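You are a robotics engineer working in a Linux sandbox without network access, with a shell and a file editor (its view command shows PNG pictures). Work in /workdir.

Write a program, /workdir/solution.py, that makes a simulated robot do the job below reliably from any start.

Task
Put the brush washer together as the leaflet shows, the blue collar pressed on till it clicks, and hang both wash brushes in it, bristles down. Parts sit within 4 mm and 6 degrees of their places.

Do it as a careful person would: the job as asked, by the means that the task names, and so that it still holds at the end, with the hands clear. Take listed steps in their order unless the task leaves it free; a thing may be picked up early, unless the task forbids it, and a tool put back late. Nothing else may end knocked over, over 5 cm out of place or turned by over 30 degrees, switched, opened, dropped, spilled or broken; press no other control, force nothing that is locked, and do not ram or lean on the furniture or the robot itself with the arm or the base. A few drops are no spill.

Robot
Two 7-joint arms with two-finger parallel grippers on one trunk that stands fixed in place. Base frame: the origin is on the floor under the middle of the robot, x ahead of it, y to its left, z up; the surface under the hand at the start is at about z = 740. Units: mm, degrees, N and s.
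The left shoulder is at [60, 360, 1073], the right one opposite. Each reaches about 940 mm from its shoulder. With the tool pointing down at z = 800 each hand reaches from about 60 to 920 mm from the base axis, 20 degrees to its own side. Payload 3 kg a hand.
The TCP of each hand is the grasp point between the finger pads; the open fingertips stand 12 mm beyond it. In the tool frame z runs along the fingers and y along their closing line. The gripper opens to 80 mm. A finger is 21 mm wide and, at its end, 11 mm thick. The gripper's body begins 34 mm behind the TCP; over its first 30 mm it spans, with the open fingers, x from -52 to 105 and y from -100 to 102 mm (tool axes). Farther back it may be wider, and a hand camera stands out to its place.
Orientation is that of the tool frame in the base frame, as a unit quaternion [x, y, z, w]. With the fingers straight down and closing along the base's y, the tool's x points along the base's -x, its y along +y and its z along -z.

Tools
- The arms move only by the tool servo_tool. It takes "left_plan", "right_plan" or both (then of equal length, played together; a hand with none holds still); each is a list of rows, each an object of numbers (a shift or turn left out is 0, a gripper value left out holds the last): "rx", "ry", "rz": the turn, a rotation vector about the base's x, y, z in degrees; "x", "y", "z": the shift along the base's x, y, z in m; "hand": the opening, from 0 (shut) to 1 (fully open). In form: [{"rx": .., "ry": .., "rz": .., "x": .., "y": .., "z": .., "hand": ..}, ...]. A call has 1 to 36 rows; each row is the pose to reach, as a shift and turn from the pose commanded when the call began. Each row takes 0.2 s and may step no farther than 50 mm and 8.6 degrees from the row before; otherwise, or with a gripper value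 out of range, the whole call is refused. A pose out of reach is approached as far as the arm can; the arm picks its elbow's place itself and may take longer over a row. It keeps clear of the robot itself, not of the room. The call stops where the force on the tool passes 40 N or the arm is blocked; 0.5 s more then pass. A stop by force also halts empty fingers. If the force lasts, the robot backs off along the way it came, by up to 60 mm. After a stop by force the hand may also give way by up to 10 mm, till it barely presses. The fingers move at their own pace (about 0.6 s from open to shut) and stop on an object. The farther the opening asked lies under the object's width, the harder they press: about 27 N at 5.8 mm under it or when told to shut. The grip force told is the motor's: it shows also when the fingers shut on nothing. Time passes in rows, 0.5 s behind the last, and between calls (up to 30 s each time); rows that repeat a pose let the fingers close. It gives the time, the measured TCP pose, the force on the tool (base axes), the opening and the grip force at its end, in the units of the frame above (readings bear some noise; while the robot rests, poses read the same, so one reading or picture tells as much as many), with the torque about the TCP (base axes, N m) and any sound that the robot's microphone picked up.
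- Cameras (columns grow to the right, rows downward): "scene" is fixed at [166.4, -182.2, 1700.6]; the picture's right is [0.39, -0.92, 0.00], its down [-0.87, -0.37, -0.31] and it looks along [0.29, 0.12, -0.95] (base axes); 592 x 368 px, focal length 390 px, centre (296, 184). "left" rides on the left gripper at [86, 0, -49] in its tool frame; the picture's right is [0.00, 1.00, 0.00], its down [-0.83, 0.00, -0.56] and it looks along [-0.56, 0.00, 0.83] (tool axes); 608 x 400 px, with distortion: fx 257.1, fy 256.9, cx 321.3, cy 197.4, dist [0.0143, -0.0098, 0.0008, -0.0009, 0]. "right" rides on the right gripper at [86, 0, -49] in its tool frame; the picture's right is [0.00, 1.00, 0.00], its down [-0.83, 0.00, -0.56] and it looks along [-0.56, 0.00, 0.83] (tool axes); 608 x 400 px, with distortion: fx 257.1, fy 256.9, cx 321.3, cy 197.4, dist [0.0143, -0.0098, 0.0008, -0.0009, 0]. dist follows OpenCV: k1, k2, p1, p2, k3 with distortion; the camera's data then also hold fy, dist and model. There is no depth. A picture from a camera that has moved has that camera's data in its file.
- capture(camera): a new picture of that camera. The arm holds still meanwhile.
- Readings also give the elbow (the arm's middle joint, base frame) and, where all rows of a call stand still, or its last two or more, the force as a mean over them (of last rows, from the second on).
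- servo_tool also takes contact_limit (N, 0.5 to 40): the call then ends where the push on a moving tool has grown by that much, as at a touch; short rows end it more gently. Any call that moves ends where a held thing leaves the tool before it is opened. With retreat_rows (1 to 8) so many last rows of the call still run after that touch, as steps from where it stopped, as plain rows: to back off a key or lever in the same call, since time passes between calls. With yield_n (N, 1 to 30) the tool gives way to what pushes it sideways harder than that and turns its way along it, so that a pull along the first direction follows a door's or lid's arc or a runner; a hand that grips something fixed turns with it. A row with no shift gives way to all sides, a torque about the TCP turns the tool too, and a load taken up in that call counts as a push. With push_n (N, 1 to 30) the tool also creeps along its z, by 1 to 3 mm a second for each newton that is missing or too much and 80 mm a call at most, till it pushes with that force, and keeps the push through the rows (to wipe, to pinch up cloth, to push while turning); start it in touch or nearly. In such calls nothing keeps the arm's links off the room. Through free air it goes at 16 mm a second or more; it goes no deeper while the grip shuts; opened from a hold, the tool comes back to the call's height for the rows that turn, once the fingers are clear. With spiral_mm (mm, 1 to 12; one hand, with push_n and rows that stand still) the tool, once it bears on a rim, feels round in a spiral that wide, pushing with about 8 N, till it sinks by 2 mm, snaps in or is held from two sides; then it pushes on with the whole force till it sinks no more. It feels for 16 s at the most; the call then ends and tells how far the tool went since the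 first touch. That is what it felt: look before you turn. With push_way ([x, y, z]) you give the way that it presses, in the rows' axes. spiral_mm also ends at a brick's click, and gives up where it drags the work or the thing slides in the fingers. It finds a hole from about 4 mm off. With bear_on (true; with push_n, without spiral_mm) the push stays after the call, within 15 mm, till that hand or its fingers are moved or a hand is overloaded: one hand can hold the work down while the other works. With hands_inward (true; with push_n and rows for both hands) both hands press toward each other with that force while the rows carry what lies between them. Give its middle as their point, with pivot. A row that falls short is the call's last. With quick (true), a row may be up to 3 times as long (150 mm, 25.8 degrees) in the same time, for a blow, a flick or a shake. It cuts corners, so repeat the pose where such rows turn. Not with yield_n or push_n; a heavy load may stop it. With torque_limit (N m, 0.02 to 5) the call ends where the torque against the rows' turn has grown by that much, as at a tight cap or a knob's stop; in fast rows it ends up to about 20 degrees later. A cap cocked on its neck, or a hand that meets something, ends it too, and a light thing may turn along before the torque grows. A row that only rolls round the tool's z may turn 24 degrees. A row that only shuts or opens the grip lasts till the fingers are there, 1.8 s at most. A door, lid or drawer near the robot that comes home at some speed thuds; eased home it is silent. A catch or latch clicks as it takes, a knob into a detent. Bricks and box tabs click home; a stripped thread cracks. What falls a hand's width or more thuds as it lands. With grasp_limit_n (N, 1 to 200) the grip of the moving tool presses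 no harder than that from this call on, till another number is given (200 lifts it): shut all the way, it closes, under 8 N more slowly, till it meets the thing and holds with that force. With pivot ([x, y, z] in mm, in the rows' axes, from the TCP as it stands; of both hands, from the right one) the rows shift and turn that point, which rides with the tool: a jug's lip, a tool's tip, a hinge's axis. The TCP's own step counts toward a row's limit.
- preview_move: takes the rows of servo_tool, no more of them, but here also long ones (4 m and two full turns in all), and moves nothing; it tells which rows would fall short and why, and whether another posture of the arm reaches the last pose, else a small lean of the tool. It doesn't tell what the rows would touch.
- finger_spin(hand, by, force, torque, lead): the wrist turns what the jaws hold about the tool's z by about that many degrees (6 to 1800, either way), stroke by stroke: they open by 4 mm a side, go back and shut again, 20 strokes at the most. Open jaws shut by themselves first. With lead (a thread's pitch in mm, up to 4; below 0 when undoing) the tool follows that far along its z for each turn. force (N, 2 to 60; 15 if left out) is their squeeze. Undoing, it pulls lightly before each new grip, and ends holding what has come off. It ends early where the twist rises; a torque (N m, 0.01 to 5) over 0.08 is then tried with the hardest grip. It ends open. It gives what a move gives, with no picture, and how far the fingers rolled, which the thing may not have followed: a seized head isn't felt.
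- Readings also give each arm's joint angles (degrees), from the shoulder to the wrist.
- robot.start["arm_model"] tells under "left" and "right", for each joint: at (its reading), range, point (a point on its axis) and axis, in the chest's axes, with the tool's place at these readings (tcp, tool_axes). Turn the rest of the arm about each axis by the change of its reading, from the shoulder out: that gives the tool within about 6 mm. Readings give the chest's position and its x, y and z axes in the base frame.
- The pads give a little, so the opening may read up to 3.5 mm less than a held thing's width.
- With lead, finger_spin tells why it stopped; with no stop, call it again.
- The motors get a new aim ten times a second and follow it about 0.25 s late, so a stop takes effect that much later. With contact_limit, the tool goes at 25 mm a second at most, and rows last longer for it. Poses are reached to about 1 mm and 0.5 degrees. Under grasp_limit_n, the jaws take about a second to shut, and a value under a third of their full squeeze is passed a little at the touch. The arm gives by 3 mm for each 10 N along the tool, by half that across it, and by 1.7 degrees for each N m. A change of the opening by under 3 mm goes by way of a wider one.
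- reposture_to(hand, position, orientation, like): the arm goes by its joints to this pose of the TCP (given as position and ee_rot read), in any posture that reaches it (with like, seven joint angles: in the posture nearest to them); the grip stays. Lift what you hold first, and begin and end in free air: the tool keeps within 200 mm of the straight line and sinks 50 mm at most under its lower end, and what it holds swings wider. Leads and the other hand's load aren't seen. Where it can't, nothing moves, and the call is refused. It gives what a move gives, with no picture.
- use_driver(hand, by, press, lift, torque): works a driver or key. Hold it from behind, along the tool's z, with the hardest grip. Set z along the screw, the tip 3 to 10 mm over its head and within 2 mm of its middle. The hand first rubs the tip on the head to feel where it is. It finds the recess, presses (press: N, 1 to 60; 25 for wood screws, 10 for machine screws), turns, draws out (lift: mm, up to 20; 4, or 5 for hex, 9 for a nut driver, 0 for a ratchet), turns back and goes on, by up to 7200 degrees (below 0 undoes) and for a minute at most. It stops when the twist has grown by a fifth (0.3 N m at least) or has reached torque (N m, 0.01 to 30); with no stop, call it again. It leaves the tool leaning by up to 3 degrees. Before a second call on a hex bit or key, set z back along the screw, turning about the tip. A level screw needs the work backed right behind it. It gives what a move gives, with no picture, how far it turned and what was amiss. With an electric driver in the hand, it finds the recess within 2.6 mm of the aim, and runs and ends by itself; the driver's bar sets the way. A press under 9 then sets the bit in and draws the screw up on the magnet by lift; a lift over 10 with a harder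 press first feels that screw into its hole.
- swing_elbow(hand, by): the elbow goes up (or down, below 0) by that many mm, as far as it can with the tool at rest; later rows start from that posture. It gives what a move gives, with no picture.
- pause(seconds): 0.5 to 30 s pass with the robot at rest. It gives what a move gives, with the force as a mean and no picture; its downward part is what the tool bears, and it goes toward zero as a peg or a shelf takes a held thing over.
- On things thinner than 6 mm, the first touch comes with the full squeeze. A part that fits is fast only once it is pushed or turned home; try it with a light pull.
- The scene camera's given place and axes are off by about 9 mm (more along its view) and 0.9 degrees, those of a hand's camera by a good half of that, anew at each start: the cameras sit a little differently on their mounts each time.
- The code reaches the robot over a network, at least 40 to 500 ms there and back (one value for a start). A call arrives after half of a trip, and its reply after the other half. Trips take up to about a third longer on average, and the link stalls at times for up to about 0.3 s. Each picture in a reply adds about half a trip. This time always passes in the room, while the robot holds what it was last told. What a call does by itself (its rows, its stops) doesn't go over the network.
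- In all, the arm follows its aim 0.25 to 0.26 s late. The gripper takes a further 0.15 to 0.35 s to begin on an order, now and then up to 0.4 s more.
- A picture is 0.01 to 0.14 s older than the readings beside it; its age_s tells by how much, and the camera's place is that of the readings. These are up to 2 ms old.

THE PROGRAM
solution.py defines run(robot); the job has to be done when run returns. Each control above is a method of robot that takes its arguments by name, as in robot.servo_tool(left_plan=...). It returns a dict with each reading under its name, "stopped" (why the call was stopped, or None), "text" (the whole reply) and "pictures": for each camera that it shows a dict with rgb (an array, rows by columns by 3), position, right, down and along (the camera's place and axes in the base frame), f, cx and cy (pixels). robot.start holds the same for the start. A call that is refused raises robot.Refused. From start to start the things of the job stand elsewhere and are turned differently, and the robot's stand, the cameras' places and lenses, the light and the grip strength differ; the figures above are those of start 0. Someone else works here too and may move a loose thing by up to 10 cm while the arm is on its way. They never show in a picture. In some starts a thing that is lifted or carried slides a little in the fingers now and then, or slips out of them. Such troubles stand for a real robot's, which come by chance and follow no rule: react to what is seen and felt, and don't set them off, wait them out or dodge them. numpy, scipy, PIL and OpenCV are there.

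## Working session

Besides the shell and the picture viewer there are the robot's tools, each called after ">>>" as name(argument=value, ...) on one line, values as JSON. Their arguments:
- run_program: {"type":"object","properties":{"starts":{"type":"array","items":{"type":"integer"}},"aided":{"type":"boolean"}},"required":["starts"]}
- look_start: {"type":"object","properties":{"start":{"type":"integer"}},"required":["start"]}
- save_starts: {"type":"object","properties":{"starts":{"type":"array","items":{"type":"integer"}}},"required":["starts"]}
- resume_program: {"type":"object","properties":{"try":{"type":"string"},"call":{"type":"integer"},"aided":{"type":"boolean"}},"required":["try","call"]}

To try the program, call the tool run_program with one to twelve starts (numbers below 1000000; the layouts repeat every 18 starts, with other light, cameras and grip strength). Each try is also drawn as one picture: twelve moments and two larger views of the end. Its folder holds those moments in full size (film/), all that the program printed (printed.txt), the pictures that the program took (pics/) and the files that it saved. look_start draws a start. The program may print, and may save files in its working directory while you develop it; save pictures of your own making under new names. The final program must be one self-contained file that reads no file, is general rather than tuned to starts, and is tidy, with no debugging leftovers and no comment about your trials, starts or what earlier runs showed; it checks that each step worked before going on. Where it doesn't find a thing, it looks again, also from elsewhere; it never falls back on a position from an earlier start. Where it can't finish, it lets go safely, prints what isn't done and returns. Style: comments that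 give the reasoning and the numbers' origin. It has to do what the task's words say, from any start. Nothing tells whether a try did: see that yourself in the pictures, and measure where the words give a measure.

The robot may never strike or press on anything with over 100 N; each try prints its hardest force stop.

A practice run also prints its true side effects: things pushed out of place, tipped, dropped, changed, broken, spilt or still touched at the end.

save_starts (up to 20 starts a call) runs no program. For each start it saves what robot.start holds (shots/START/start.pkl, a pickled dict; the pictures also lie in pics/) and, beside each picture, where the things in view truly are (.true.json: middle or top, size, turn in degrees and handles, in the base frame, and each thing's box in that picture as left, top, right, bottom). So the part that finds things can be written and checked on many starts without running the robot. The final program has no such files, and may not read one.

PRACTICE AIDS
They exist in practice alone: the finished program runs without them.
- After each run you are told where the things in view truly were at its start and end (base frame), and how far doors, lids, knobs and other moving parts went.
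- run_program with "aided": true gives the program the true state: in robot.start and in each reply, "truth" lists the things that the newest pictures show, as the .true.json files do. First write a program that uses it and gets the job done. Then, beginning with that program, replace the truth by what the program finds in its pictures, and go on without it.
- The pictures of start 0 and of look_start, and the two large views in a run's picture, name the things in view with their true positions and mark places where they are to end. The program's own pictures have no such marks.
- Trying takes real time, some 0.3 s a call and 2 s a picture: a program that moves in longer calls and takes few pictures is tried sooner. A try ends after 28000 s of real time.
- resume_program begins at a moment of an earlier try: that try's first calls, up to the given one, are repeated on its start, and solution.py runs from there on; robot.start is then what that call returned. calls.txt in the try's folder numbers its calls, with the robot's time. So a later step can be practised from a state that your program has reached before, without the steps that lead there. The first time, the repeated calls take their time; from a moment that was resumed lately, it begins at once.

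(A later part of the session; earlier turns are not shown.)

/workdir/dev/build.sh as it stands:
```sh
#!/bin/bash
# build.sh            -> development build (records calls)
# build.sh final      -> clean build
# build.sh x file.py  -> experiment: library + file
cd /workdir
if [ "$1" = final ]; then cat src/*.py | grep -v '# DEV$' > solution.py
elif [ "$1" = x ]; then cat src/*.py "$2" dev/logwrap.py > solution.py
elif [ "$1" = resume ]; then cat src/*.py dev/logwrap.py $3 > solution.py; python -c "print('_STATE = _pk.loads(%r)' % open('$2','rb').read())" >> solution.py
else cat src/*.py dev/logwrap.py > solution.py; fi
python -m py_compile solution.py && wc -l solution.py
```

```bash
cd /workdir; cat src/f_room.py; cat dev/logwrap.py; cat dev/x_late.py; cat dev/x_over.py
```

```text
# ------------------------------------------------------------------ the room

TABLE = 740.0       # stated with the task
APART = 60.0        # the robot halts an arm whose hand comes within about 50 mm of the other one

# What is fixed to the board, and what stands round the bench, in the board's frame.
FIXTURES = [Box(lo, hi, step=1000) for lo, hi in (
    ((-165, -240, -BOARD_THICK), (165, 240, 0)),
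    ((95, -38, 0), (125, -30, 8)), ((95, 40, 0), (125, 48, 8)),                 # the post's rests
    *(((x - 4, y - 10, 0), (x + 4, y + 10, 14)) for x in (-11.5, -113.5) for y in (-131, -196)),    # the brushes'
    ((300, -2000, 520), (2000, 2000, 2000)),        # a shelf
    ((530, -2000, 0), (2000, 2000, 2000)),          # the wall behind
    ((-2000, 680, 0), (2000, 2000, 2000)))]         # the wall on the left
SHEET = Box((0, -212, 0), (150, 212, 308), step=1000)       # the leaflet with its prop, in a frame that leans with it


class Setback(Exception):
    """Something did not go as expected; the step has to be begun anew."""


class NoWay(Setback):
    """An arm cannot get where it should."""


class BadGrip(Setback):
    """A part has to be laid down and taken anew."""


class Missing(Setback):
    """A thing is nowhere on the bench."""


class Room:
    """Where the things are believed to be."""

    def __init__(self):
        self.things = {}
        self.doubted = set()        # things that have to be sought anew
        self.latched = False        # whether the collar's catch holds

    def listen(self, reply):
        """The collar snaps as its catch takes, and pops as it lets go."""
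        if reply.get('heard'): print('      heard', reply['heard']) # DEV
        for sound in re.findall('snap|pop', str(reply.get('heard'))):
            self.latched = sound == 'snap'
        return reply

    def parts(self, but=()):
        return [thing for name, thing in self.things.items() if name not in ('board', 'leaflet', *but)]

    def clearance(self, balls, skip=()):
        """The narrowest gap between each set of balls and the room, up to 60 mm, leaving out the things named."""
        P, radius = balls[..., :3].reshape(-1, 3), balls[..., 3].ravel()
        gap = np.minimum(60, P[:, 2] - radius - TABLE)
        obstacles = [(thing.T, BOUNDS[thing.name], thing.solids) for thing in self.parts(skip)]
        if 'board' in self.things:
            obstacles += [(self.things['board'].T, box, [box]) for box in FIXTURES]
        if 'leaflet' in self.things:
            obstacles.append((self.things['leaflet'].T @ turn(Y, 30), SHEET, [SHEET]))
        for T, bounds, solids in obstacles:
            local = apply(inv(T), P)
            near = np.flatnonzero(np.maximum(bounds.lo - local, local - bounds.hi).max(1) - radius < gap)
            for solid in solids if len(near) else ():
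                gap[near] = np.minimum(gap[near], solid.distance(local[near]) - radius[near])
        return gap.reshape(balls.shape[:-1]).min(-1)

    def bears(self, thing):
        """Whether a part touches something without reaching into it, as far as pictures can tell."""
        gaps = [part_clearance(part_balls(other.name, other.T), thing) for other in self.parts([thing.name])]
        return abs(min(self.clearance(part_balls(thing.name, thing.T), skip=[thing.name]), *gaps) + 1) < 3.5


def carried(balls, poses):
    """The balls as they lie in each of the poses."""
    poses = np.asarray(poses)
    P = balls[:, :3] @ poses[:, :3, :3].transpose(0, 2, 1) + poses[:, None, :3, 3]
    return np.concatenate([P, np.broadcast_to(balls[:, 3:], (*P.shape[:2], 1))], 2)


def part_balls(name, T):
    return np.column_stack([apply(T, SKIN[name]), np.ones(len(SKIN[name]))])


def part_clearance(sets, thing):
    """The narrowest gap between each set of balls and one thing."""
    P = apply(inv(thing.T), sets[..., :3].reshape(-1, 3))
    gaps = BOUNDS[thing.name].distance(P)
    near = gaps < sets[..., 3].ravel() + 10
    gaps[near] = np.minimum.reduce([solid.distance(P[near]) for solid in thing.solids])
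    return (gaps.reshape(sets.shape[:-1]) - sets[..., 3]).min(-1)


def spacing(sets, balls):
    """The narrowest gap between each set of balls and one other set."""
    gaps = cdist(sets[..., :3].reshape(-1, 3), balls[:, :3]) - balls[:, 3]
    return (gaps.min(1).reshape(sets.shape[:-1]) - sets[..., 3]).min(-1)


# ------------------------------------------------------------ moving one arm

class Arm:
    def __init__(self, robot, hand, room):
        self.robot, self.hand, self.room = robot, hand, room
        chest = pose(np.array(robot.start['chest axes']).T, robot.start['chest position'])
        self.side = 1 if hand == 'left' else -1
        self.chain = Chain(robot.start['arm_model'][hand], chest, self.side)
        self.mount = Unknown(np.eye(4), (5, 5, 5, 0.7, 0.7, 0.7))       # the stated doubt of the camera's place
        self.rest = shift((320, 440, 1090) if hand == 'left' else (290, -560, 1090)) @ DOWN     # high, beside the board
        self.other = None
        # The part in the fingers: its name, its pose in the tool frame and its thickness there.
        self.load, self.hold, self.width = None, None, None
        self.read(robot.start)

    def read(self, reply):
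        def value(key):
            return np.array(reply[f'{self.hand}_{key}'], float)

        self.T = pose(Rotation.from_quat(value('ee_rot')).as_matrix(), value('position'))
        self.q, self.gap = value('joint angles'), float(value('finger_gap'))
        self.force = value('mean force' if f'{self.hand}_mean force' in reply else 'force') # DEV
        self.torque = value('torque') # DEV
        self.squeeze, self.reply = float(value('grasp_force')), self.room.listen(reply)

    def play(self, poses, opening=None, **options):
        """Moves the tool through the poses and tells why it stopped, if it did."""
        poses, start, stopped = list(poses), self.T, None
        while poses and not stopped:
            rows = []
            # A row's turn is a rotation vector, so one call must stay short of half a turn.
            while poses and len(rows) < 36 and apart(poses[0], start)[1] < 165:
                last = poses.pop(0)
                step = np.r_[(last[:3, 3] - start[:3, 3]) / 1000, rotvec(last @ inv(start))]
                rows.append(dict(zip(('x', 'y', 'z', 'rx', 'ry', 'rz'), step.tolist())))
                if opening is not None:
                    rows[-1]['hand'] = opening / 80
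            try:
                self.read(self.robot.servo_tool(**{f'{self.hand}_plan': rows}, **options))
            except self.robot.Refused as refusal:
                raise Setback(f'a move was refused: {refusal}') from None
            start, stopped = last, self.reply['stopped'] or 'leant on' in self.reply['text'] and 'the arm was blocked'
            self.check_load()
        return stopped

    def check_load(self):
        if self.load and THINNEST < self.gap < self.width - 5:      # the fingers may still be closing
            stopped = self.reply['stopped']
            self.read(dict(self.robot.pause(seconds=1), stopped=stopped))
        if self.load and self.gap < THINNEST:
            print('      lost:', self.reply['stopped'], self.gap, self.T[:3, 3], _extra(self)) # DEV
            name, self.load = self.load, None
            self.room.things[name].T = self.T @ self.hold       # where it was last, to be sought from
            self.room.doubted.add(name)
            raise Setback(f'the {name} has slipped out of the fingers')

    def line(self, T, step=25, **options):
        """Goes straight to a pose. Two rows at rest let the arm catch up with its aim."""
        for _ in range(2):
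            stopped = self.play(paced([self.T, T], step) + [T, T], **options)
            if stopped or max(apart(self.T, T)) < 4:
                return stopped
            print('      short', apart(self.T, T), _extra(self)) # DEV
        raise Setback(f'the {self.hand} arm fell short')

    def press(self, force, travel):
        """Pushes down with up to this force, a mm a row. The arm itself gives by up to 0.3 mm a newton."""
        depths = range(1, round(travel + 0.3 * force) + 4)
        self.play([shift(0, 0, -depth) @ self.T for depth in depths], contact_limit=force)

    def grip(self, opening):
        self.play([self.T] * 4, opening)

    def look(self):
        arms = (self, self.other)
        picture = self.room.listen(self.robot.capture(camera=self.hand))['pictures'][self.hand]
        return View(picture, self.hand, self.mount, {a.hand: a.T for a in arms}, {a.hand: a.gap for a in arms})

    def tool_balls(self):
        balls = hand_balls(self.gap)
        return np.vstack([balls, part_balls(self.load, self.hold)]) if self.load else balls

    def body(self, q):
        """The hand with its load, and the links, as balls for each posture."""
        return carried(self.tool_balls(), self.chain.forward(q)[0]), self.chain.balls(q)

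    def clearance(self, q):
        """For each posture the narrowest gap to the room, to the other arm and to this arm's own foot."""
        hand, links = self.body(q)
        body, other = np.hstack([hand, links]), np.hstack(self.other.body(self.other.q))[0]
        feet = np.array([(60, y, z, 105.0) for y in (-360, 360) for z in (780, 880, 980)])
        return np.minimum.reduce([self.room.clearance(body, skip=[self.load]), spacing(hand, feet),
                                  spacing(body, other) - (APART - 22)])

    def route(self, goal):
        """Postures that lead to the goal in the clear, or None. Tries the joints' straight way, then
        ways by higher or nearer stops, shortest first."""
        seeds = np.linspace(self.q, goal, 3)
        tools = self.chain.forward(seeds)[0]
        tools[1, :3, 3] = (tools[0, :3, 3] + tools[2, :3, 3]) / 2
        lifts = [(0, 0, 50), (0, 0, 120), (0, 120 * self.side, 100), (0, 0, 220), (-90, 0, 60), (-90, 0, 170),
                 (70, 0, 150), (0, 250 * self.side, 180)]
        stops, cost = self.chain.solve([shift(lift) @ T for T in tools for lift in lifts],
                                       np.repeat(seeds, len(lifts), 0), relax=False)
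        stops = np.vstack([self.q, goal, self.chain.postures([self.rest])[0], stops])
        room_left = self.clearance(stops)
        first, middle, last = ([i for i in range(3 + k * len(lifts), 3 + (k + 1) * len(lifts))
                                if np.isfinite(cost[i - 3]) and room_left[i] > 15] for k in range(3))
        ways = [[]] + [[a] for a in [2] + first + middle + last] + [[a, b] for a in first for b in last]
        ways += [[a, m, b] for a in first[:3] for m in middle + [2] for b in last[:3]]

        def span(a, b):     # the joints near the shoulder move the hand the most
            return norm((stops[a] - stops[b]) * (3, 3, 2, 2, 1, 1, 1))

        @functools.cache
        def leg(a, b):
            q = np.linspace(stops[a], stops[b], 3 + int(span(a, b) / 7))
            # 25 mm is kept on the way, but where an end is tighter the margin may grow from there.
            far = cdist(self.chain.forward(q)[0][:, :3, 3], tools[::2, :3, 3])
            return q if (self.clearance(q) > np.minimum(25, (room_left[:2] - 3 + 0.1 * far).min(1))).all() else None

        ways = [list(zip([0, *way], [*way, 1])) for way in ways]
        for way in sorted(ways, key=lambda way: sum(span(*ends) for ends in way)):
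            if all(leg(*ends) is not None for ends in way):
                return np.vstack([leg(*ends) for ends in way])
        return None

    def repose(self, q, T):
        """Goes to the pose T by the joints, into the posture q."""
        try:
            self.read(self.robot.reposture_to(hand=self.hand, position=T[:3, 3].tolist(), like=q.tolist(),
                                              orientation=Rotation.from_matrix(T[:3, :3]).as_quat().tolist()))
        except self.robot.Refused:
            return
        self.check_load()

    def follow(self, way, T, opening=None):
        """Leads the tool where these postures would, ending in the pose T, and tells whether it got there."""
        poses = [self.T, *self.chain.forward(way[1:-1])[0], T]
        stopped = self.play(paced(poses, 22 if self.load else 45) + [T], opening)
        if np.abs(self.q - way[-1]).max() > 25 or stopped: print('      follow', self.hand, self.q.round(), way[-1].round(), apart(self.T, T), stopped) # DEV
        if stopped and re.search('force|blocked', stopped):
            raise Setback(f'the {self.hand} arm met something on its way')
        # The robot picks its own posture, which may drift off the planned one and toward a joint's end.
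        strayed = np.abs(self.q - way[-1]).max() > 25 or max(apart(self.T, T)) > 6
        if strayed and self.clearance(np.linspace(self.q, way[-1], 12)).min() > 15:
            self.repose(way[-1], T)
        return max(apart(self.T, T)) < 8

    def links_clear(self, way):
        """Whether the links stay clear of the room on a way begun in the posture that the arm has really taken."""
        q = self.chain.solve(way, [self.q] * len(way), relax=False)[0]
        return self.room.clearance(self.chain.balls(q), skip=[self.load]).min() > 10

    def rate(self, ways):
        """For each way (poses to go through in straight lines) the posture to begin in, and the worst cost on it."""
        first, cost = self.chain.postures(ways[:, 0], self.q)
        q = first
        for k in range(ways.shape[1]):
            if k:
                before, (q, strain) = q, self.chain.solve(ways[:, k], q, relax=False)
                cost = np.maximum(cost, np.where(np.abs(q - before).max(1) < 60, strain, np.inf))
            cost[self.room.clearance(self.chain.balls(q), skip=[self.load]) < 12] = np.inf
        return first, cost

    def go(self, goals, cost=0.0, margin=20, opening=None):
        """Travels to the best of the poses that can be reached in the clear, and tells which that was.
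        A goal may also be a way to be taken next; the arm then goes to its first pose."""
        ways = np.array(goals).reshape(len(goals), -1, 4, 4)
        cost = np.zeros(len(ways)) + cost
        cost[self.room.clearance(carried(self.tool_balls(), ways[:, 0]), skip=[self.load]) < margin] = np.inf
        order = np.argsort(cost)[:np.isfinite(cost).sum()]
        for batch in (order[i:i + 30] for i in range(0, len(order), 30)):
            q, strain = self.rate(ways[batch])
            total = np.where(self.clearance(q) < margin, np.inf, cost[batch] + strain)
            for i in np.argsort(total)[:min(4, np.isfinite(total).sum())]:
                way, onward = self.route(q[i]), ways[batch[i]]
                if way is not None and self.follow(way, onward[0], opening) and self.links_clear(onward):
                    return batch[i]
        raise NoWay(f'the {self.hand} arm has no clear way')

    def park(self):
        if apart(self.T, self.rest)[0] > 20:
            self.go([self.rest])

    def make_room(self):
        """Sends the other arm to its rest; if this one bars its way, this one goes first."""
        try:
            self.other.park()
        except NoWay:
            self.park()
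            self.other.park()


def viewpoint(target, toward, dip, distance, roll=0):
    """The tool's pose for its camera to look at a point, along the bearing `toward` and down by `dip`."""
    sight = heading(toward) * np.cos(np.radians(dip)) - Z * np.sin(np.radians(dip))
    return frame(sight, heading(toward + 90), target - distance * sight) @ turn(Z, roll) @ inv(MOUNT)


# ---- development only: record all calls for replay
import pickle as _pk, time as _tm, traceback as _tb
np.set_printoptions(suppress=True, linewidth=170, precision=2)
_run = run
import builtins as _b
_LOG = open('log.txt', 'w')
def print(*a, **k):
    _b.print(*a, **k, file=_LOG, flush=True)
    if not str(a[0]).startswith((' ', '--', '!!', 'calib')): _b.print(*a, **k)
class _Rec:
    def __init__(s, r):
        s._r = r; s.start = dict(_STATE['start'], **r.start) if _STATE else r.start; s.Refused = r.Refused; s.log = [('start', {}, s._slim(s.start))]
    def _slim(s, d):
        d = dict(d)
        if d.get('pictures'):
            d['pictures'] = {k: dict(p, rgb=cv2.imencode('.png', np.asarray(p['rgb'], np.uint8))[1]) for k, p in d['pictures'].items()}
        return d
    def __getattr__(s, n):
        def f(**kw):
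            try: d = getattr(s._r, n)(**kw)
            except s.Refused as e:
                s.log.append((n, kw, {'refused': str(e)})); print('   [refused]', n, str(e)[:200]); raise
            s.log.append((n, kw, s._slim(d))); return d
        return f
def run(robot):
    r = _Rec(robot); globals()['_R'] = r; t = _tm.time()
    try: _run(r)
    finally:
        _pk.dump(r.log, open('calls.pkl', 'wb')); print('calls', len(r.log), 'pictures', sum(l[0] == 'capture' for l in r.log), 'real %.0f cpu %.0f' % (_tm.time() - t, _tm.process_time()))
_STATE = None
def _checkpoint(job):
    n = len(_R.log) - 1 + (_STATE or {}).get('n', 0)
    print('-- call', n, 'clock', job.arms[0].reply.get('clock'), 'cpu %.0f' % _tm.process_time(), job.fitted)
    _pk.dump(dict(n=n, things={k: t.T for k, t in job.things.items()}, mounts=[a.mount.T for a in job.arms], fitted=list(job.fitted), doubted=set(job.doubted), loads=[(a.load, a.hold, a.width) for a in job.arms],
                  start={k: v for k, v in _R.start.items() if k != 'pictures'}), open('state_%d.pkl' % n, 'wb'))
def _setback(job):
    print('!! setback at call', len(_R.log) - 1, [(a.hand, a.load, a.gap, a.T[:3, 3]) for a in job.arms], job.doubted)
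    globals()['_N'] = globals().get('_N', 0) + 1
    if _N > _MAXN: job.TRIES = 0
_MAXN = 10
def _restore(job):
    if _STATE:
        job.things.update({k: lying(k, T) for k, T in _STATE['things'].items()}); job.fitted += _STATE['fitted']; job.surveyed = True; job.room.latched = 'collar' in job.fitted; job.doubted.update(_STATE.get('doubted', ()))
        for a, T, l in zip(job.arms, _STATE['mounts'], _STATE['loads']): a.mount.T = T; a.load, a.hold, a.width = l
def _extra(arm):
    return {k: (v[:150] if isinstance(v, str) else v) for k, v in arm.reply.items() if k not in ('text', 'pictures', 'clock', 'truth', 'stopped', 'stops so far') and not k.startswith(('left_', 'right_', 'chest')) and 'allow' not in k}


# ---- development only: let go of parts near the end of their way, to rehearse the recovery
_rng = np.random.default_rng()
_LEFT = {n: _rng.uniform(0, 70) for n in ('collar', 'post', 'hanger')}
_play, _bring = Arm.play, Job.bring
_ON = []
def _bringing(self, arm):
    _ON[:] = [arm]
    try: return _bring(self, arm)
    finally: _ON.clear()
def _dropping(self, poses, opening=None, **options):
    globals()['_MAXN'] = 14
    poses, name = list(poses), self.load
    if name in _LEFT and self in _ON:
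        far = _LEFT.pop(name)
        i = next(i for i, T in enumerate(poses) if apart(T, poses[-1])[0] <= far)
        print('      letting go of', name, 'at', poses[i][:3, 3], 'from the end', far)
        start, rows = self.T, []
        if i > 30: _play(self, poses[:i - 30], opening, **options); poses, i, start = poses[i - 30:], 30, self.T
        for k, T in enumerate((poses + [poses[-1]] * 5)[:i + 5]):
            step = np.r_[(T[:3, 3] - start[:3, 3]) / 1000, rotvec(T @ inv(start))]
            rows.append(dict(zip(('x', 'y', 'z', 'rx', 'ry', 'rz'), step.tolist())))
            if k >= i - 1: rows[-1]['hand'] = min(80, self.width + 8) / 80
        self.read(self.robot.servo_tool(**{f'{self.hand}_plan': rows}))
        _play(self, [self.T] * 5, 0)
        return
    return _play(self, poses, opening, **options)
Arm.play, Job.bring = _dropping, _bringing


# ---- development only: tip the hanger onto its back first, to rehearse the hand-over
_rng = np.random.default_rng()
_survey = Job.survey
def _overturn(self):
    _survey(self)
    thing = self.things['hanger']
    choice = [g for g in grips('hanger') if abs(g.tool[0, 2]) < 0.1 and 0.3 < -g.tool[2, 2] < 0.6]
    spots = {tuple(apply(T, MIDDLE['hanger'])[:2].round()) for T in free_spots(self.room, thing)}
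    places = np.array([shift(*s, 815) @ turn(Z, yaw) @ turn(X, roll) @ shift(40, 0, -6) for s in list(spots)[:2]
                       for yaw in np.arange(0, 360, 30) + _rng.uniform(0, 30) for roll in (145, -145)])
    plan = plan_pick(self.room, self.arms, thing, choice, places, 0, 0)
    if not plan: print('no way to overturn'); return
    arm = self.take(thing, *plan[1:])
    ways, tight = landings(self.room, 'hanger', arm.hold, arm.width, places, 0, 0)
    i = arm.go(ways, tight); arm.line(ways[i, 1], contact_limit=5)
    self.let_go(arm)
    self.seek('hanger'); print('hanger now', self.things['hanger'].T[:3, 2])
Job.survey = _overturn
```

```bash
cd /workdir; cat src/g_plan.py; cat src/b_parts.py; head -40 src/a_geom.py
```

```text
# ------------------------------------------------- choosing grips and places

# depth: how far a part goes down from first meeting the washer; press: the force (N) that seats it, if its
# own weight doesn't; fall: how far it may be left to slide down by itself where the hand doesn't fit lower.
Handling = namedtuple('Handling', 'depth press fall')
HANDLING = {'sieve': Handling(POT_RIM - POT_FLOOR, 0, 14), 'collar': Handling(8, 28, 0),
            'post': Handling(SOCKET_TOP - SOCKET_FLOOR, 12, 0), 'hanger': Handling(CAP_DEPTH, 12, 0),
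            'yellow': Handling(SHOULDER, 0, 8), 'green': Handling(SHOULDER, 0, 8)}
LEEWAY = 1.5        # the least gap that is planned for: the arm lands within about 1 mm
END_FOR_END = shift(0, 0, POST_LENGTH) @ turn(Y, 180)

# tool: the tool's pose in the part's frame; width: the part's thickness there; flaw: how far it is from the ideal;
# hold: the part's pose in the tool frame once the fingers are shut; makeshift: no good for putting the part in.
Grip = namedtuple('Grip', 'tool width flaw hold makeshift')


def opening_for(width):
    """The fingers' gap to come at a part: 8 mm to spare on either side."""
    return min(80.0, width + 16 + 5 * (width > 50))


def grips(name):
    """The ways to hold a part. The fingers close across its axis, at the height z, and `lean` off that axis;
    on a lying part they are drawn `back` to keep their tips off the bench."""
    if name == 'sieve':     # by the knob, or by the stem if it has toppled and the knob lies on the bench
        holds = [(lean, 77, 12.6) for lean in (0, 20, 45, 60)]
        holds += [(lean, z, 5) for lean in (66, 75, 83) for z in (45, 53)]
        rows = [(spin, side * lean, z, 0, width, lean / 20)
                for spin, side in ((0, 1), (180, -1)) for lean, z, width in holds]
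    elif name == 'collar':  # by the neck, the tips just over the flange
        rows = [(0, lean, 25 + abs(lean) / 6, 0, 59, abs(lean) / 4) for lean in (0, 12, -12)]
    elif name == 'hanger':  # by the cap, so that the push goes straight down the post
        rows = [(spin, side * lean, z, back, 18.4, lean / 20 + abs(z - 25) / 2 + back / 3 + 0.3 * (spin % 180 > 0))
                for spin in (0, 90, 180, 270) for side in (1, -1) for lean in (0, 15, 30, 45, 57, 66, 75)
                for z in (23, 25, 27, 29) for back in ((0, 4, 7) if lean > 45 else (0,))]
    else:
        # These lie flat and must end upright. Gripped at a slant, the hand points downward at both ends of the trip.
        # A brush is best held by its thick part; the lower holds only serve to shift it.
        holds = ([(z, 10, (z - 86) / 50) for z in (86, 100, 112, 120)] if name == 'post' else
                 [(121, 14, 0), (126, 14, 0.1), (111, 14, 1), (177, 6.6, 4), (82, 8.6, 2), (38, 7.8, 4)])
        rows = [(spin + roll, side * lean, z, back, width, flaw + abs(lean - 57) / 14 + abs(roll) / 5 + back / 4)
                for spin in (0, 90, 180, 270) for roll in ((0,) if name == 'post' else (0, 10, -10))
                for side in (1, -1) for lean in (50, 57, 61, 66, 75, 85, 105) for z, width, flaw in holds
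                for back in (3.5, 5, 7, 9, 11, 12.5)]
    tools = [turn(Z, spin) @ shift(np.sign(lean) * back, 0, z) @ turn(Y, lean) @ DOWN
             for spin, lean, z, back, *_ in rows]
    return [Grip(tool, width, flaw, inv(tool), False) for tool, (*_, width, flaw) in zip(tools, rows)]


def makeshifts(name):
    """The ways to take an overturned part, with the ends of the pads, so as to set it right."""
    if name == 'sieve':     # by its disc, outside the feet; pads that meet it askew turn it straight
        def pinch(side, skew):
            return shift(35.5, 0, 11.4) @ turn(Y, skew) @ frame(-X, side * Y) @ shift(0, 0, -9)
        return [Grip(pinch(side, skew), 2.2, 5 + skew / 6, inv(pinch(side, 0)), True)
                for side in (1, -1) for skew in (0, 12, 24)]
    rows = []
    if name == 'collar':    # by its skirt, leaning as far as the camera on the low side allows
        rows = [(shift(0, side * 46.15, -9.6) @ turn(Y, -37), 3.3, 5) for side in (1, -1)]
    if name == 'hanger':    # by its bar, from below or from either side
        rows = [(shift(x, 0, BAR_THICK / 2) @ turn(X, roll) @ turn(Z, spin) @ shift(0, 0, -8) @ turn(Y, lean),
                 BAR_THICK if roll else 24, 3 + abs(x + 55) / 20 + abs(lean + 20) / 40)
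                for roll in (0, 90, -90) for x in (-40, -60, -79) for spin in (0, 180)
                for lean in ((0, -20, -37, 30) if roll else (0, -20, -37))]
    return [Grip(tool, width, flaw, inv(tool), True) for tool, width, flaw in rows]


def from_below(hold):
    """Whether the fingers point up the part that they hold."""
    return hold[2, 2] > 0.7


def likenesses(thing):
    """The poses that describe a part as well as its own: a round one spun about its axis, the post end for end."""
    if thing.name in ('sieve', 'collar'):
        return [thing.T @ turn(Z, spin) for spin in range(0, 360, 20)]
    return [thing.T] + [thing.T @ END_FOR_END] * (thing.name == 'post')


def squared(hold):
    """A part's pose in the tool frame as the pads force it: its axis midway between them, its sides flat on them."""
    T = frame(hold[:3, 2] * (1, 0, 1), Y, hold[:3, 3] * (1, 0, 1))
    return T @ turn(Z, 90 * round(bearing((inv(T) @ hold)[:3, 0]) / 90))


def seat(name, things, like):
    """Where a part belongs in the washer. Of the turns that its symmetry allows, the one nearest to `like` is taken."""
    pot = things['pot'].T
    if name in ('sieve', 'collar'):
        return frame(Z, like[:3, 0], apply(pot, (0, 0, POT_FLOOR if name == 'sieve' else COLLAR_SEAT)))
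    if name == 'post':
        return pot @ shift(SOCKET_X, 0, SOCKET_FLOOR) @ turn(Z, 90 * round(bearing((inv(pot) @ like)[:3, 0]) / 90))
    if name == 'hanger':
        post = things['post'].T
        return post @ turn(Z, 90 * round(bearing((inv(post) @ pot)[:3, 0]) / 90)) @ shift(0, 0, POST_LENGTH - CAP_DEPTH)
    return frame(Z, like[:3, 0], apply(things['hanger'].T, (HOLE_X[name], 0, BAR_THICK)) - SHOULDER * Z)


def seats(name, things):
    step = {'hanger': 360, 'post': 90, 'sieve': 30, 'collar': 30}.get(name, 20)
    return np.array([seat(name, things, things['pot'].T @ turn(Z, spin)) for spin in range(0, 360, step)])


def withdrawn(tools, far):
    """The tools drawn back along their fingers."""
    return tools @ shift(0, 0, -far)


def landings(room, name, hold, width, places, depth, fall):
    """For a part held so: the tool's way from above each place down into it and out again, and a cost for how
    tight that is (inf if the hand doesn't fit)."""
    balls = hand_balls(min(80, width + 12))
    ways, cost = np.tile(np.eye(4), (len(places), 3, 1, 1)), np.full(len(places), np.inf)
    for short in np.unique([0, fall / 2, fall]):
        tools = shift(0, 0, short) @ places @ inv(hold)
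        gap = np.minimum.reduce([room.clearance(carried(balls, poses), skip=[name])
                                 for poses in (shift(0, 0, depth / 2) @ tools, tools, withdrawn(tools, 45))])
        new = np.where(gap > LEEWAY, 4 / np.maximum(gap, 1) + short / 4, np.inf)
        better = new < cost
        ways[better] = np.stack([shift(0, 0, depth + 40 - short) @ tools, tools, withdrawn(tools, 45)], 1)[better]
        cost[better] = new[better]
    return ways, cost + 5 * (1 - places[:, 2, 2])       # a part is best laid down as it will sit


def stand_offs(room, name, tool, width):
    """The distances from which the open hand can come straight at a grip."""
    far = np.array([0, 15, 32, 50, 70, 95, 125, 160])
    gap = room.clearance(carried(hand_balls(opening_for(width)), [withdrawn(tool, d) for d in far]), skip=[name])
    return list(far[(np.minimum.accumulate(gap) > LEEWAY) & (gap > 13) & (far >= 50)])


def open_grips(room, thing, choice, shunned=()):
    """The grips that the hand has room for on a part as it lies, best first: (cost, the part's pose, grip)."""
    name, options = thing.name, []
    for lie in likenesses(thing):
        downward = [grip for grip in choice if (lie @ grip.tool)[2, 2] < -0.5]
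        for width in {grip.width for grip in downward}:
            some = [grip for grip in downward if grip.width == width]
            tools = lie @ np.array([grip.tool for grip in some])
            gap = room.clearance(carried(hand_balls(opening_for(width)), tools), skip=[name])
            # Only the pads may touch the part itself.
            gap[part_clearance(carried(hand_balls(width + 5), tools), Thing(name, lie)) < 0.8] = 0
            options += [(grip.flaw + 3 / room_left + 2 * sum(max(apart(tool, T)) < 8 for _, T in shunned), lie, grip)
                        for grip, tool, room_left in zip(some, tools, gap) if room_left > LEEWAY]
    # Grips that differ only by a few mm are alike to the arm, so just the best of each kind is kept.
    kinds, tools = [], np.empty((0, 4, 4))
    for option in sorted(options, key=lambda option: option[0]):
        tool = option[1] @ option[2].tool
        if len(kinds) < 48 and (np.abs(tools - tool)[:, :3] > (0.1, 0.1, 0.1, 8)).any((1, 2)).all():
            lifted = carried(hand_balls(option[2].width), [shift(0, 0, up) @ tool for up in range(0, 61, 12)])
            if room.clearance(lifted, skip=[name]).min() > LEEWAY and stand_offs(room, name, tool, option[2].width):
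                kinds, tools = kinds + [option], np.concatenate([tools, [tool]])
    return kinds


def plan_pick(room, arms, thing, choice, places, depth, fall, shunned=()):
    """The best arm and grip to take a part to one of the places: (cost, arm, the part's pose, grip), or None."""
    kinds, best = open_grips(room, thing, choice, shunned), None
    landed = {}
    for arm in arms if kinds else ():
        tools = np.array([lie @ grip.tool for _, lie, grip in kinds])
        q, cost = arm.rate(np.stack([withdrawn(tools, 70), tools, shift(0, 0, 60) @ tools], 1))
        cost += np.array([kind[0] for kind in kinds]) + sum(who is arm for who, _ in shunned)
        resting = np.hstack(arm.other.body(arm.other.chain.postures([arm.other.rest], arm.other.q)[0]))[0]
        cost[spacing(np.hstack(arm.body(q)), resting) < APART] = np.inf
        tried = 0
        for i in np.argsort(cost)[:np.isfinite(cost).sum()]:
            if best and (cost[i] >= best[0] or tried > 3):
                break
            _, lie, grip = kinds[i]
            if i not in landed:
                landed[i] = landings(room, thing.name, grip.hold, grip.width, places, depth, fall)
            ways, tight = landed[i]
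            fits = np.isfinite(tight)
            if fits.any():
                tried += 1
                total = cost[i] + (tight[fits] + arm.rate(ways[fits])[1]).min()
                if total < (best[0] if best else np.inf):
                    best = total, arm, lie, grip
    if best: print('   plan', thing.name, best[1].hand, 'cost %.1f' % best[0], 'grip at', best[3].tool[:3, 3], 'along', best[3].tool[:3, 2], 'x', best[3].tool[:3, 0]) # DEV
    return best


def free_spots(room, thing, tool=None):
    """Poses in which a part could be laid down on the board, where there is the most room round it."""
    name, board = thing.name, room.things['board'].T
    others = np.vstack([apply(other.T, SKIN[other.name]) for other in room.parts([name])])
    spots = apply(board, [(x, y, 0) for x in range(-90, 91, 30) for y in range(-180, 181, 30)])
    spots = spots[np.argsort(-np.minimum(cdist(spots[:, :2], others[:, :2]).min(1), 170) + np.abs(spots[:, 1]) / 20)]
    if name in ('sieve', 'collar'):     # set down on its rim the sieve rights itself, from up to about 70 degrees
        attitudes = [turn(Y, -tip) for tip in ((0, 25, 48) if name == 'sieve' else (0,))]
    elif name == 'hanger':
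        attitudes = [turn(X, roll) for roll in (0, 90, -90)]
    else:       # level, with the side up that the hand is on
        up = Z if abs(thing.T[2, 2]) < 0.5 or tool is None else -tool[:3, 2]
        attitudes = [turn(Y, -90) @ turn(Z, -90 * round(bearing(up @ thing.T[:3, :3]) / 90) if name == 'post'
                                         else -bearing(up @ thing.T[:3, :3]))]
    poses = []
    for attitude in attitudes:
        middle, low = apply(attitude, MIDDLE[name]), apply(attitude, SKIN[name])[:, 2].min()
        laid = np.array([shift(spot) @ turn(Z, yaw) @ shift(-middle[0], -middle[1], -low) @ attitude
                         for spot in spots[:30] for yaw in range(0, 360, 45)])
        # Lifted off the board, it must have room to the sides as well.
        raised = carried(part_balls(name, np.eye(4)), shift(0, 0, 14) @ laid)
        poses += list(laid[room.clearance(raised, skip=[name]) > 12][:16])
    return np.array(poses)


def drags(room, thing):
    """The tool's ways to come down on a part's middle and draw it to where it can be gripped, and their costs."""
    name, back = thing.name, inv(thing.T)
    above = thing.middle + 100 * Z
    top = above - Z * min(100, *(solid.first_hit(apply(back, above), -back[None, :3, 2])[0] for solid in thing.solids))
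    # The fingertips are wider than the part, so they are set off toward its freer side.
    touch = max((top + 6 * heading(way) for way in range(0, 360, 30)),
                key=lambda point: room.clearance(np.array([(*(point + 12 * Z), 0)]), skip=[name]))
    # A leaning hand touches with the lower corner of its fingertips.
    tools = [(shift(touch) @ turn(Z, spin) @ turn(Y, lean) @ DOWN @ shift(10.5 * (lean > 0), 0, -12), lean / 20)
             for spin in range(0, 360, 30) for lean in (0, 30, 55)]
    ways, cost, board = [], [], room.things['board'].T
    for toward, far in itertools.product(range(0, 360, 30), (22, 45, 85)):
        along = heading(bearing(board[:3, 0]) + toward)
        there = Thing(name, shift(far * along) @ thing.T)
        track = [shift(share * far * along + 6 * Z) @ thing.T for share in (0.2, 0.6, 1)]   # its floor is no hindrance
        free = room.clearance(carried(part_balls(name, np.eye(4)), track), skip=[name]).min() > 0
        if not free or apply(inv(board), there.middle)[0] < -130:       # the bench ends just before the board
            continue
        # Even a drag that promises no grip is worth a try, as it may tip the part onto another side.
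        options = open_grips(room, there, grips(name) + makeshifts(name))
        promise = options[0][0] + 40 / len(options) if options else 60
        for start, flaw in tools:
            way = [shift(0, 0, 50) @ start, start, shift(far * along) @ start]
            if room.clearance(carried(hand_balls(0), way), skip=[name]).min() > LEEWAY:
                ways.append(way)
                cost.append(promise + far / 40 + flaw)
    if not ways:
        raise NoWay(f'the {name} can be neither gripped nor dragged')
    return np.array(ways), np.array(cost)


def watch_poses(target, points, blockers, across):
    """Poses from which a camera sees the points round a target, and their costs. A good one is near, not blocked
    by any of the balls, and looks square to `across`, the way in which the part may slide in the fingers."""
    poses, costs = [], []
    for toward in range(-180, 180, 15):
        for dip in (22, 33, 45):
            for distance in (210, 250, 300, 370):
                eye = (viewpoint(target, toward, dip, distance) @ MOUNT)[:3, 3]
                rays = unit(points - eye)
                along = np.clip((blockers[:, :3] - eye) @ rays.T, 0, np.linalg.norm(points - eye, axis=1))
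                off = np.linalg.norm(eye + along[..., None] * rays - blockers[:, None, :3], axis=2) - blockers[:, 3:]
                cost = (8 * (off.min(0) < 1).mean() + 1 / (1.15 - (heading(toward) @ across) ** 2)
                        + (distance - 210) / 70 + (dip - 22) / 25)
                for roll in (0, 40, -40):
                    poses.append(viewpoint(target, toward, dip, distance, roll))
                    costs.append(cost + abs(roll) / 80)
    return poses, np.array(costs)


# ----------------------------------------------------------------- the parts
# All sizes were measured by fitting these shapes to close pictures from several sides.

ORDER = ('sieve', 'collar', 'post', 'hanger', 'yellow', 'green')       # the leaflet's steps 2 to 6
BEARER = {'sieve': 'pot', 'collar': 'pot', 'post': 'pot', 'hanger': 'post', 'yellow': 'hanger', 'green': 'hanger'}
PLAY = (0.7, 0.7, 0.5, 0.8, 0.8, 1.5)       # how far post and hanger may shift and turn in their joints

BOARD_THICK, BOARD_RIM = 10.7, np.array([(165, 240, 0), (-165, 240, 0), (-165, -240, 0), (165, -240, 0)])
PLATE_TOP, POT_FLOOR, POT_RIM = 7.5, 11.5, 76.3
COLLAR_SEAT, COLLAR_TOP = POT_RIM - 8, 25.2
SOCKET_X, SOCKET_FLOOR, SOCKET_TOP = 61.0, 13.5, 47.5
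POST_LENGTH = 131.0
BAR_THICK, CAP_TOP, CAP_DEPTH = 11.8, 25.6, 22.0
HOLE_X = {'yellow': -44.0, 'green': -78.0}      # the leaflet hangs the yellow brush next to the post
SHOULDER = 99.3                                 # from a brush's tip to the step that it hangs by
HANGER_SEAT = SOCKET_FLOOR + POST_LENGTH - CAP_DEPTH
PLACE = {'sieve': (0, 0, POT_FLOOR), 'collar': (0, 0, COLLAR_SEAT), 'post': (SOCKET_X, 0, SOCKET_FLOOR),
         'hanger': (SOCKET_X, 0, HANGER_SEAT),
         **{name: (SOCKET_X + x, 0, HANGER_SEAT + BAR_THICK - SHOULDER) for name, x in HOLE_X.items()}}
THINNEST = 0.6                                  # fingers shut on nothing read up to 0.3

BRUSH = [Lathe([(0, 0), (2.4, 7), (3.5, 14), (3.7, 27.3), (4.3, 59.4), (4.3, SHOULDER), (7, SHOULDER), (7, 131.5),
                (4.55, 135.5), (4.25, 160), (2.7, 186.7), (0, 188.7)], rings=(3, 4, 6), step=2.5)]

# Each part's z axis points up as it will sit in the washer.
SHAPES = {
    # Origin under the pot's middle, x toward the socket. The plate's lower edges drown in its shadow.
    'pot': [Box((-55, -55, 0), (78, 55, PLATE_TOP), 1.3, creases=False, foot=False),
            Lathe([(0, PLATE_TOP), (44, PLATE_TOP), (44, POT_RIM - 0.6), (43.4, POT_RIM), (41.4, POT_RIM),
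                   (40.8, POT_RIM - 0.6), (40.8, POT_FLOOR), (0, POT_FLOOR)], rings=(5,)),
            Box((SOCKET_X - 9.3, -9.3, PLATE_TOP), (SOCKET_X + 9.3, 9.3, SOCKET_TOP), step=2.5, foot=False),
            Line(square(SOCKET_X, 0, SOCKET_TOP, 10.55), step=2)],
    # Origin between its feet, which hide under the disc.
    'sieve': [Lathe([(0, 10.3), (38.5, 10.3), (38.5, 12.5), (2.5, 12.5), (2.5, 65), (5.3, 65), (6.3, 66), (6.3, 83),
                     (4.3, 85), (0, 85)], rings=(2,), step=2.5)],
    'collar': [Lathe([(44.5, 0), (47.8, 0), (47.8, 10.6), (46.8, 11.6), (29.5, 11.6), (29.5, COLLAR_TOP),
                      (26.3, COLLAR_TOP), (26.3, 8), (44.5, 8)], rings=(5, 6), step=3)],
    'post': [Box((-5, -5, 0), (5, 5, POST_LENGTH), 0.3, step=2.5)],
    # Origin in the mouth of the square hole under the cap, the arm along -x.
    'hanger': [Box((-90, -12, 0), (9.3, 12, BAR_THICK), step=3),
               Box((-9.2, -9.2, BAR_THICK), (9.2, 9.2, CAP_TOP), step=2.5, foot=False)]
    + [Line(circle(x, 0, z, 5.05), side * Z) for x in HOLE_X.values() for z, side in ((BAR_THICK, 1), (0, -1))]
    + [Line(square(0, 0, 0, 10.55), -Z, step=2)],
    'yellow': BRUSH,
    'green': BRUSH,
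    # Origin in the middle of its top, x across it and away from the robot. The block hides what lies behind it.
    'board': [Line(BOARD_RIM, step=10),
              Box((-165, -240, -BOARD_THICK), (165, 240, -2), step=1000, creases=False, foot=False)],
    # Origin under the middle of its lower edge, x away from the robot; the sheet leans back by 30 degrees.
    'leaflet': [Line([(0, -210, 5), (0, 210, 5), (150.5, 210, 265), (150.5, -210, 265)], (-0.87, 0, 0.5), step=10)],
}


def skin(solids):
    """Points all over a shape, about 8 mm apart."""
    points = np.vstack([solid.edges(900 * side)[0] for solid in solids for side in (X, Y)])
    return points[np.unique(np.round(points / 8), axis=0, return_index=True)[1]]


SKIN = {name: skin(solids) for name, solids in SHAPES.items()}
SKIN['sieve'] = np.vstack([SKIN['sieve'], circle(0, 0, 0, 30, 12)])        # its feet
BOUNDS = {name: Box(points.min(0) - 5, points.max(0) + 5, step=1000) for name, points in SKIN.items()}
MIDDLE = {'pot': (0, 0, 38), 'sieve': (0, 0, 12), 'collar': (0, 0, 12), 'post': (0, 0, POST_LENGTH / 2),
          'hanger': (-40, 0, 6), 'yellow': (0, 0, 110), 'green': (0, 0, 110), 'board': (0, 0, 0), 'leaflet': (0, 0, 0)}
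"""Puts the brush washer together as its leaflet shows: sieve, collar, post, hanger, and then the two brushes.

Every part is known as a simple shape, whose pose is found by fitting its edges to the hand cameras' pictures.
The cameras are calibrated on the pot first, since their stated places are less exact than the joints need.
A part is gripped so that the hand also fits at its place. There the other hand's camera watches from the side
while the part is measured in the fingers, lined up and lowered by touch. Each step is checked by sight, by the
fingers' gap or by the collar's click; after a setback the part is sought anew and the step is taken again.
"""

import functools
import itertools
import math
import re
from collections import Counter, namedtuple

import cv2
import numpy as np
from scipy.linalg import block_diag
from scipy.spatial.distance import cdist
from scipy.spatial.transform import Rotation

# ------------------------------------------------------------------ geometry
# Lengths are in mm, angles in degrees. A pose is a 4 x 4 matrix.

X, Y, Z = np.eye(3)


def unit(v):
    v = np.asarray(v, float)
    return v / (np.linalg.norm(v, axis=-1, keepdims=True) + 1e-12)


def pose(R=None, p=(0, 0, 0)):
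    T = np.eye(4)
    T[:3, :3] = np.eye(3) if R is None else R
    T[:3, 3] = p
    return T


def shift(*p):
```

```bash
cd /workdir; dev/build.sh; cat dev/brief.sh
```

```text
2090 solution.py
#!/bin/bash
# setbacks and oddities of runs
for r in "$@"; do echo "== $r"; grep -E "^(survey|sieve|collar|post|hanger|yellow|green|last look):|lost:|short|leant|refused|spiral h|Not done|put together|Error|^calls|on washer|heard (pop|thud|crack)" $r/log.txt | cut -c1-170; 
awk '/^   held/{s=$0; sub(/.*slid \[/,"",s); sub(/\].*/,"",s); split(s,a," "); if (a[1]^2+a[3]^2>9 || a[5]^2>9) print "   SLID",$2,$4,s}' $r/log.txt; done
```

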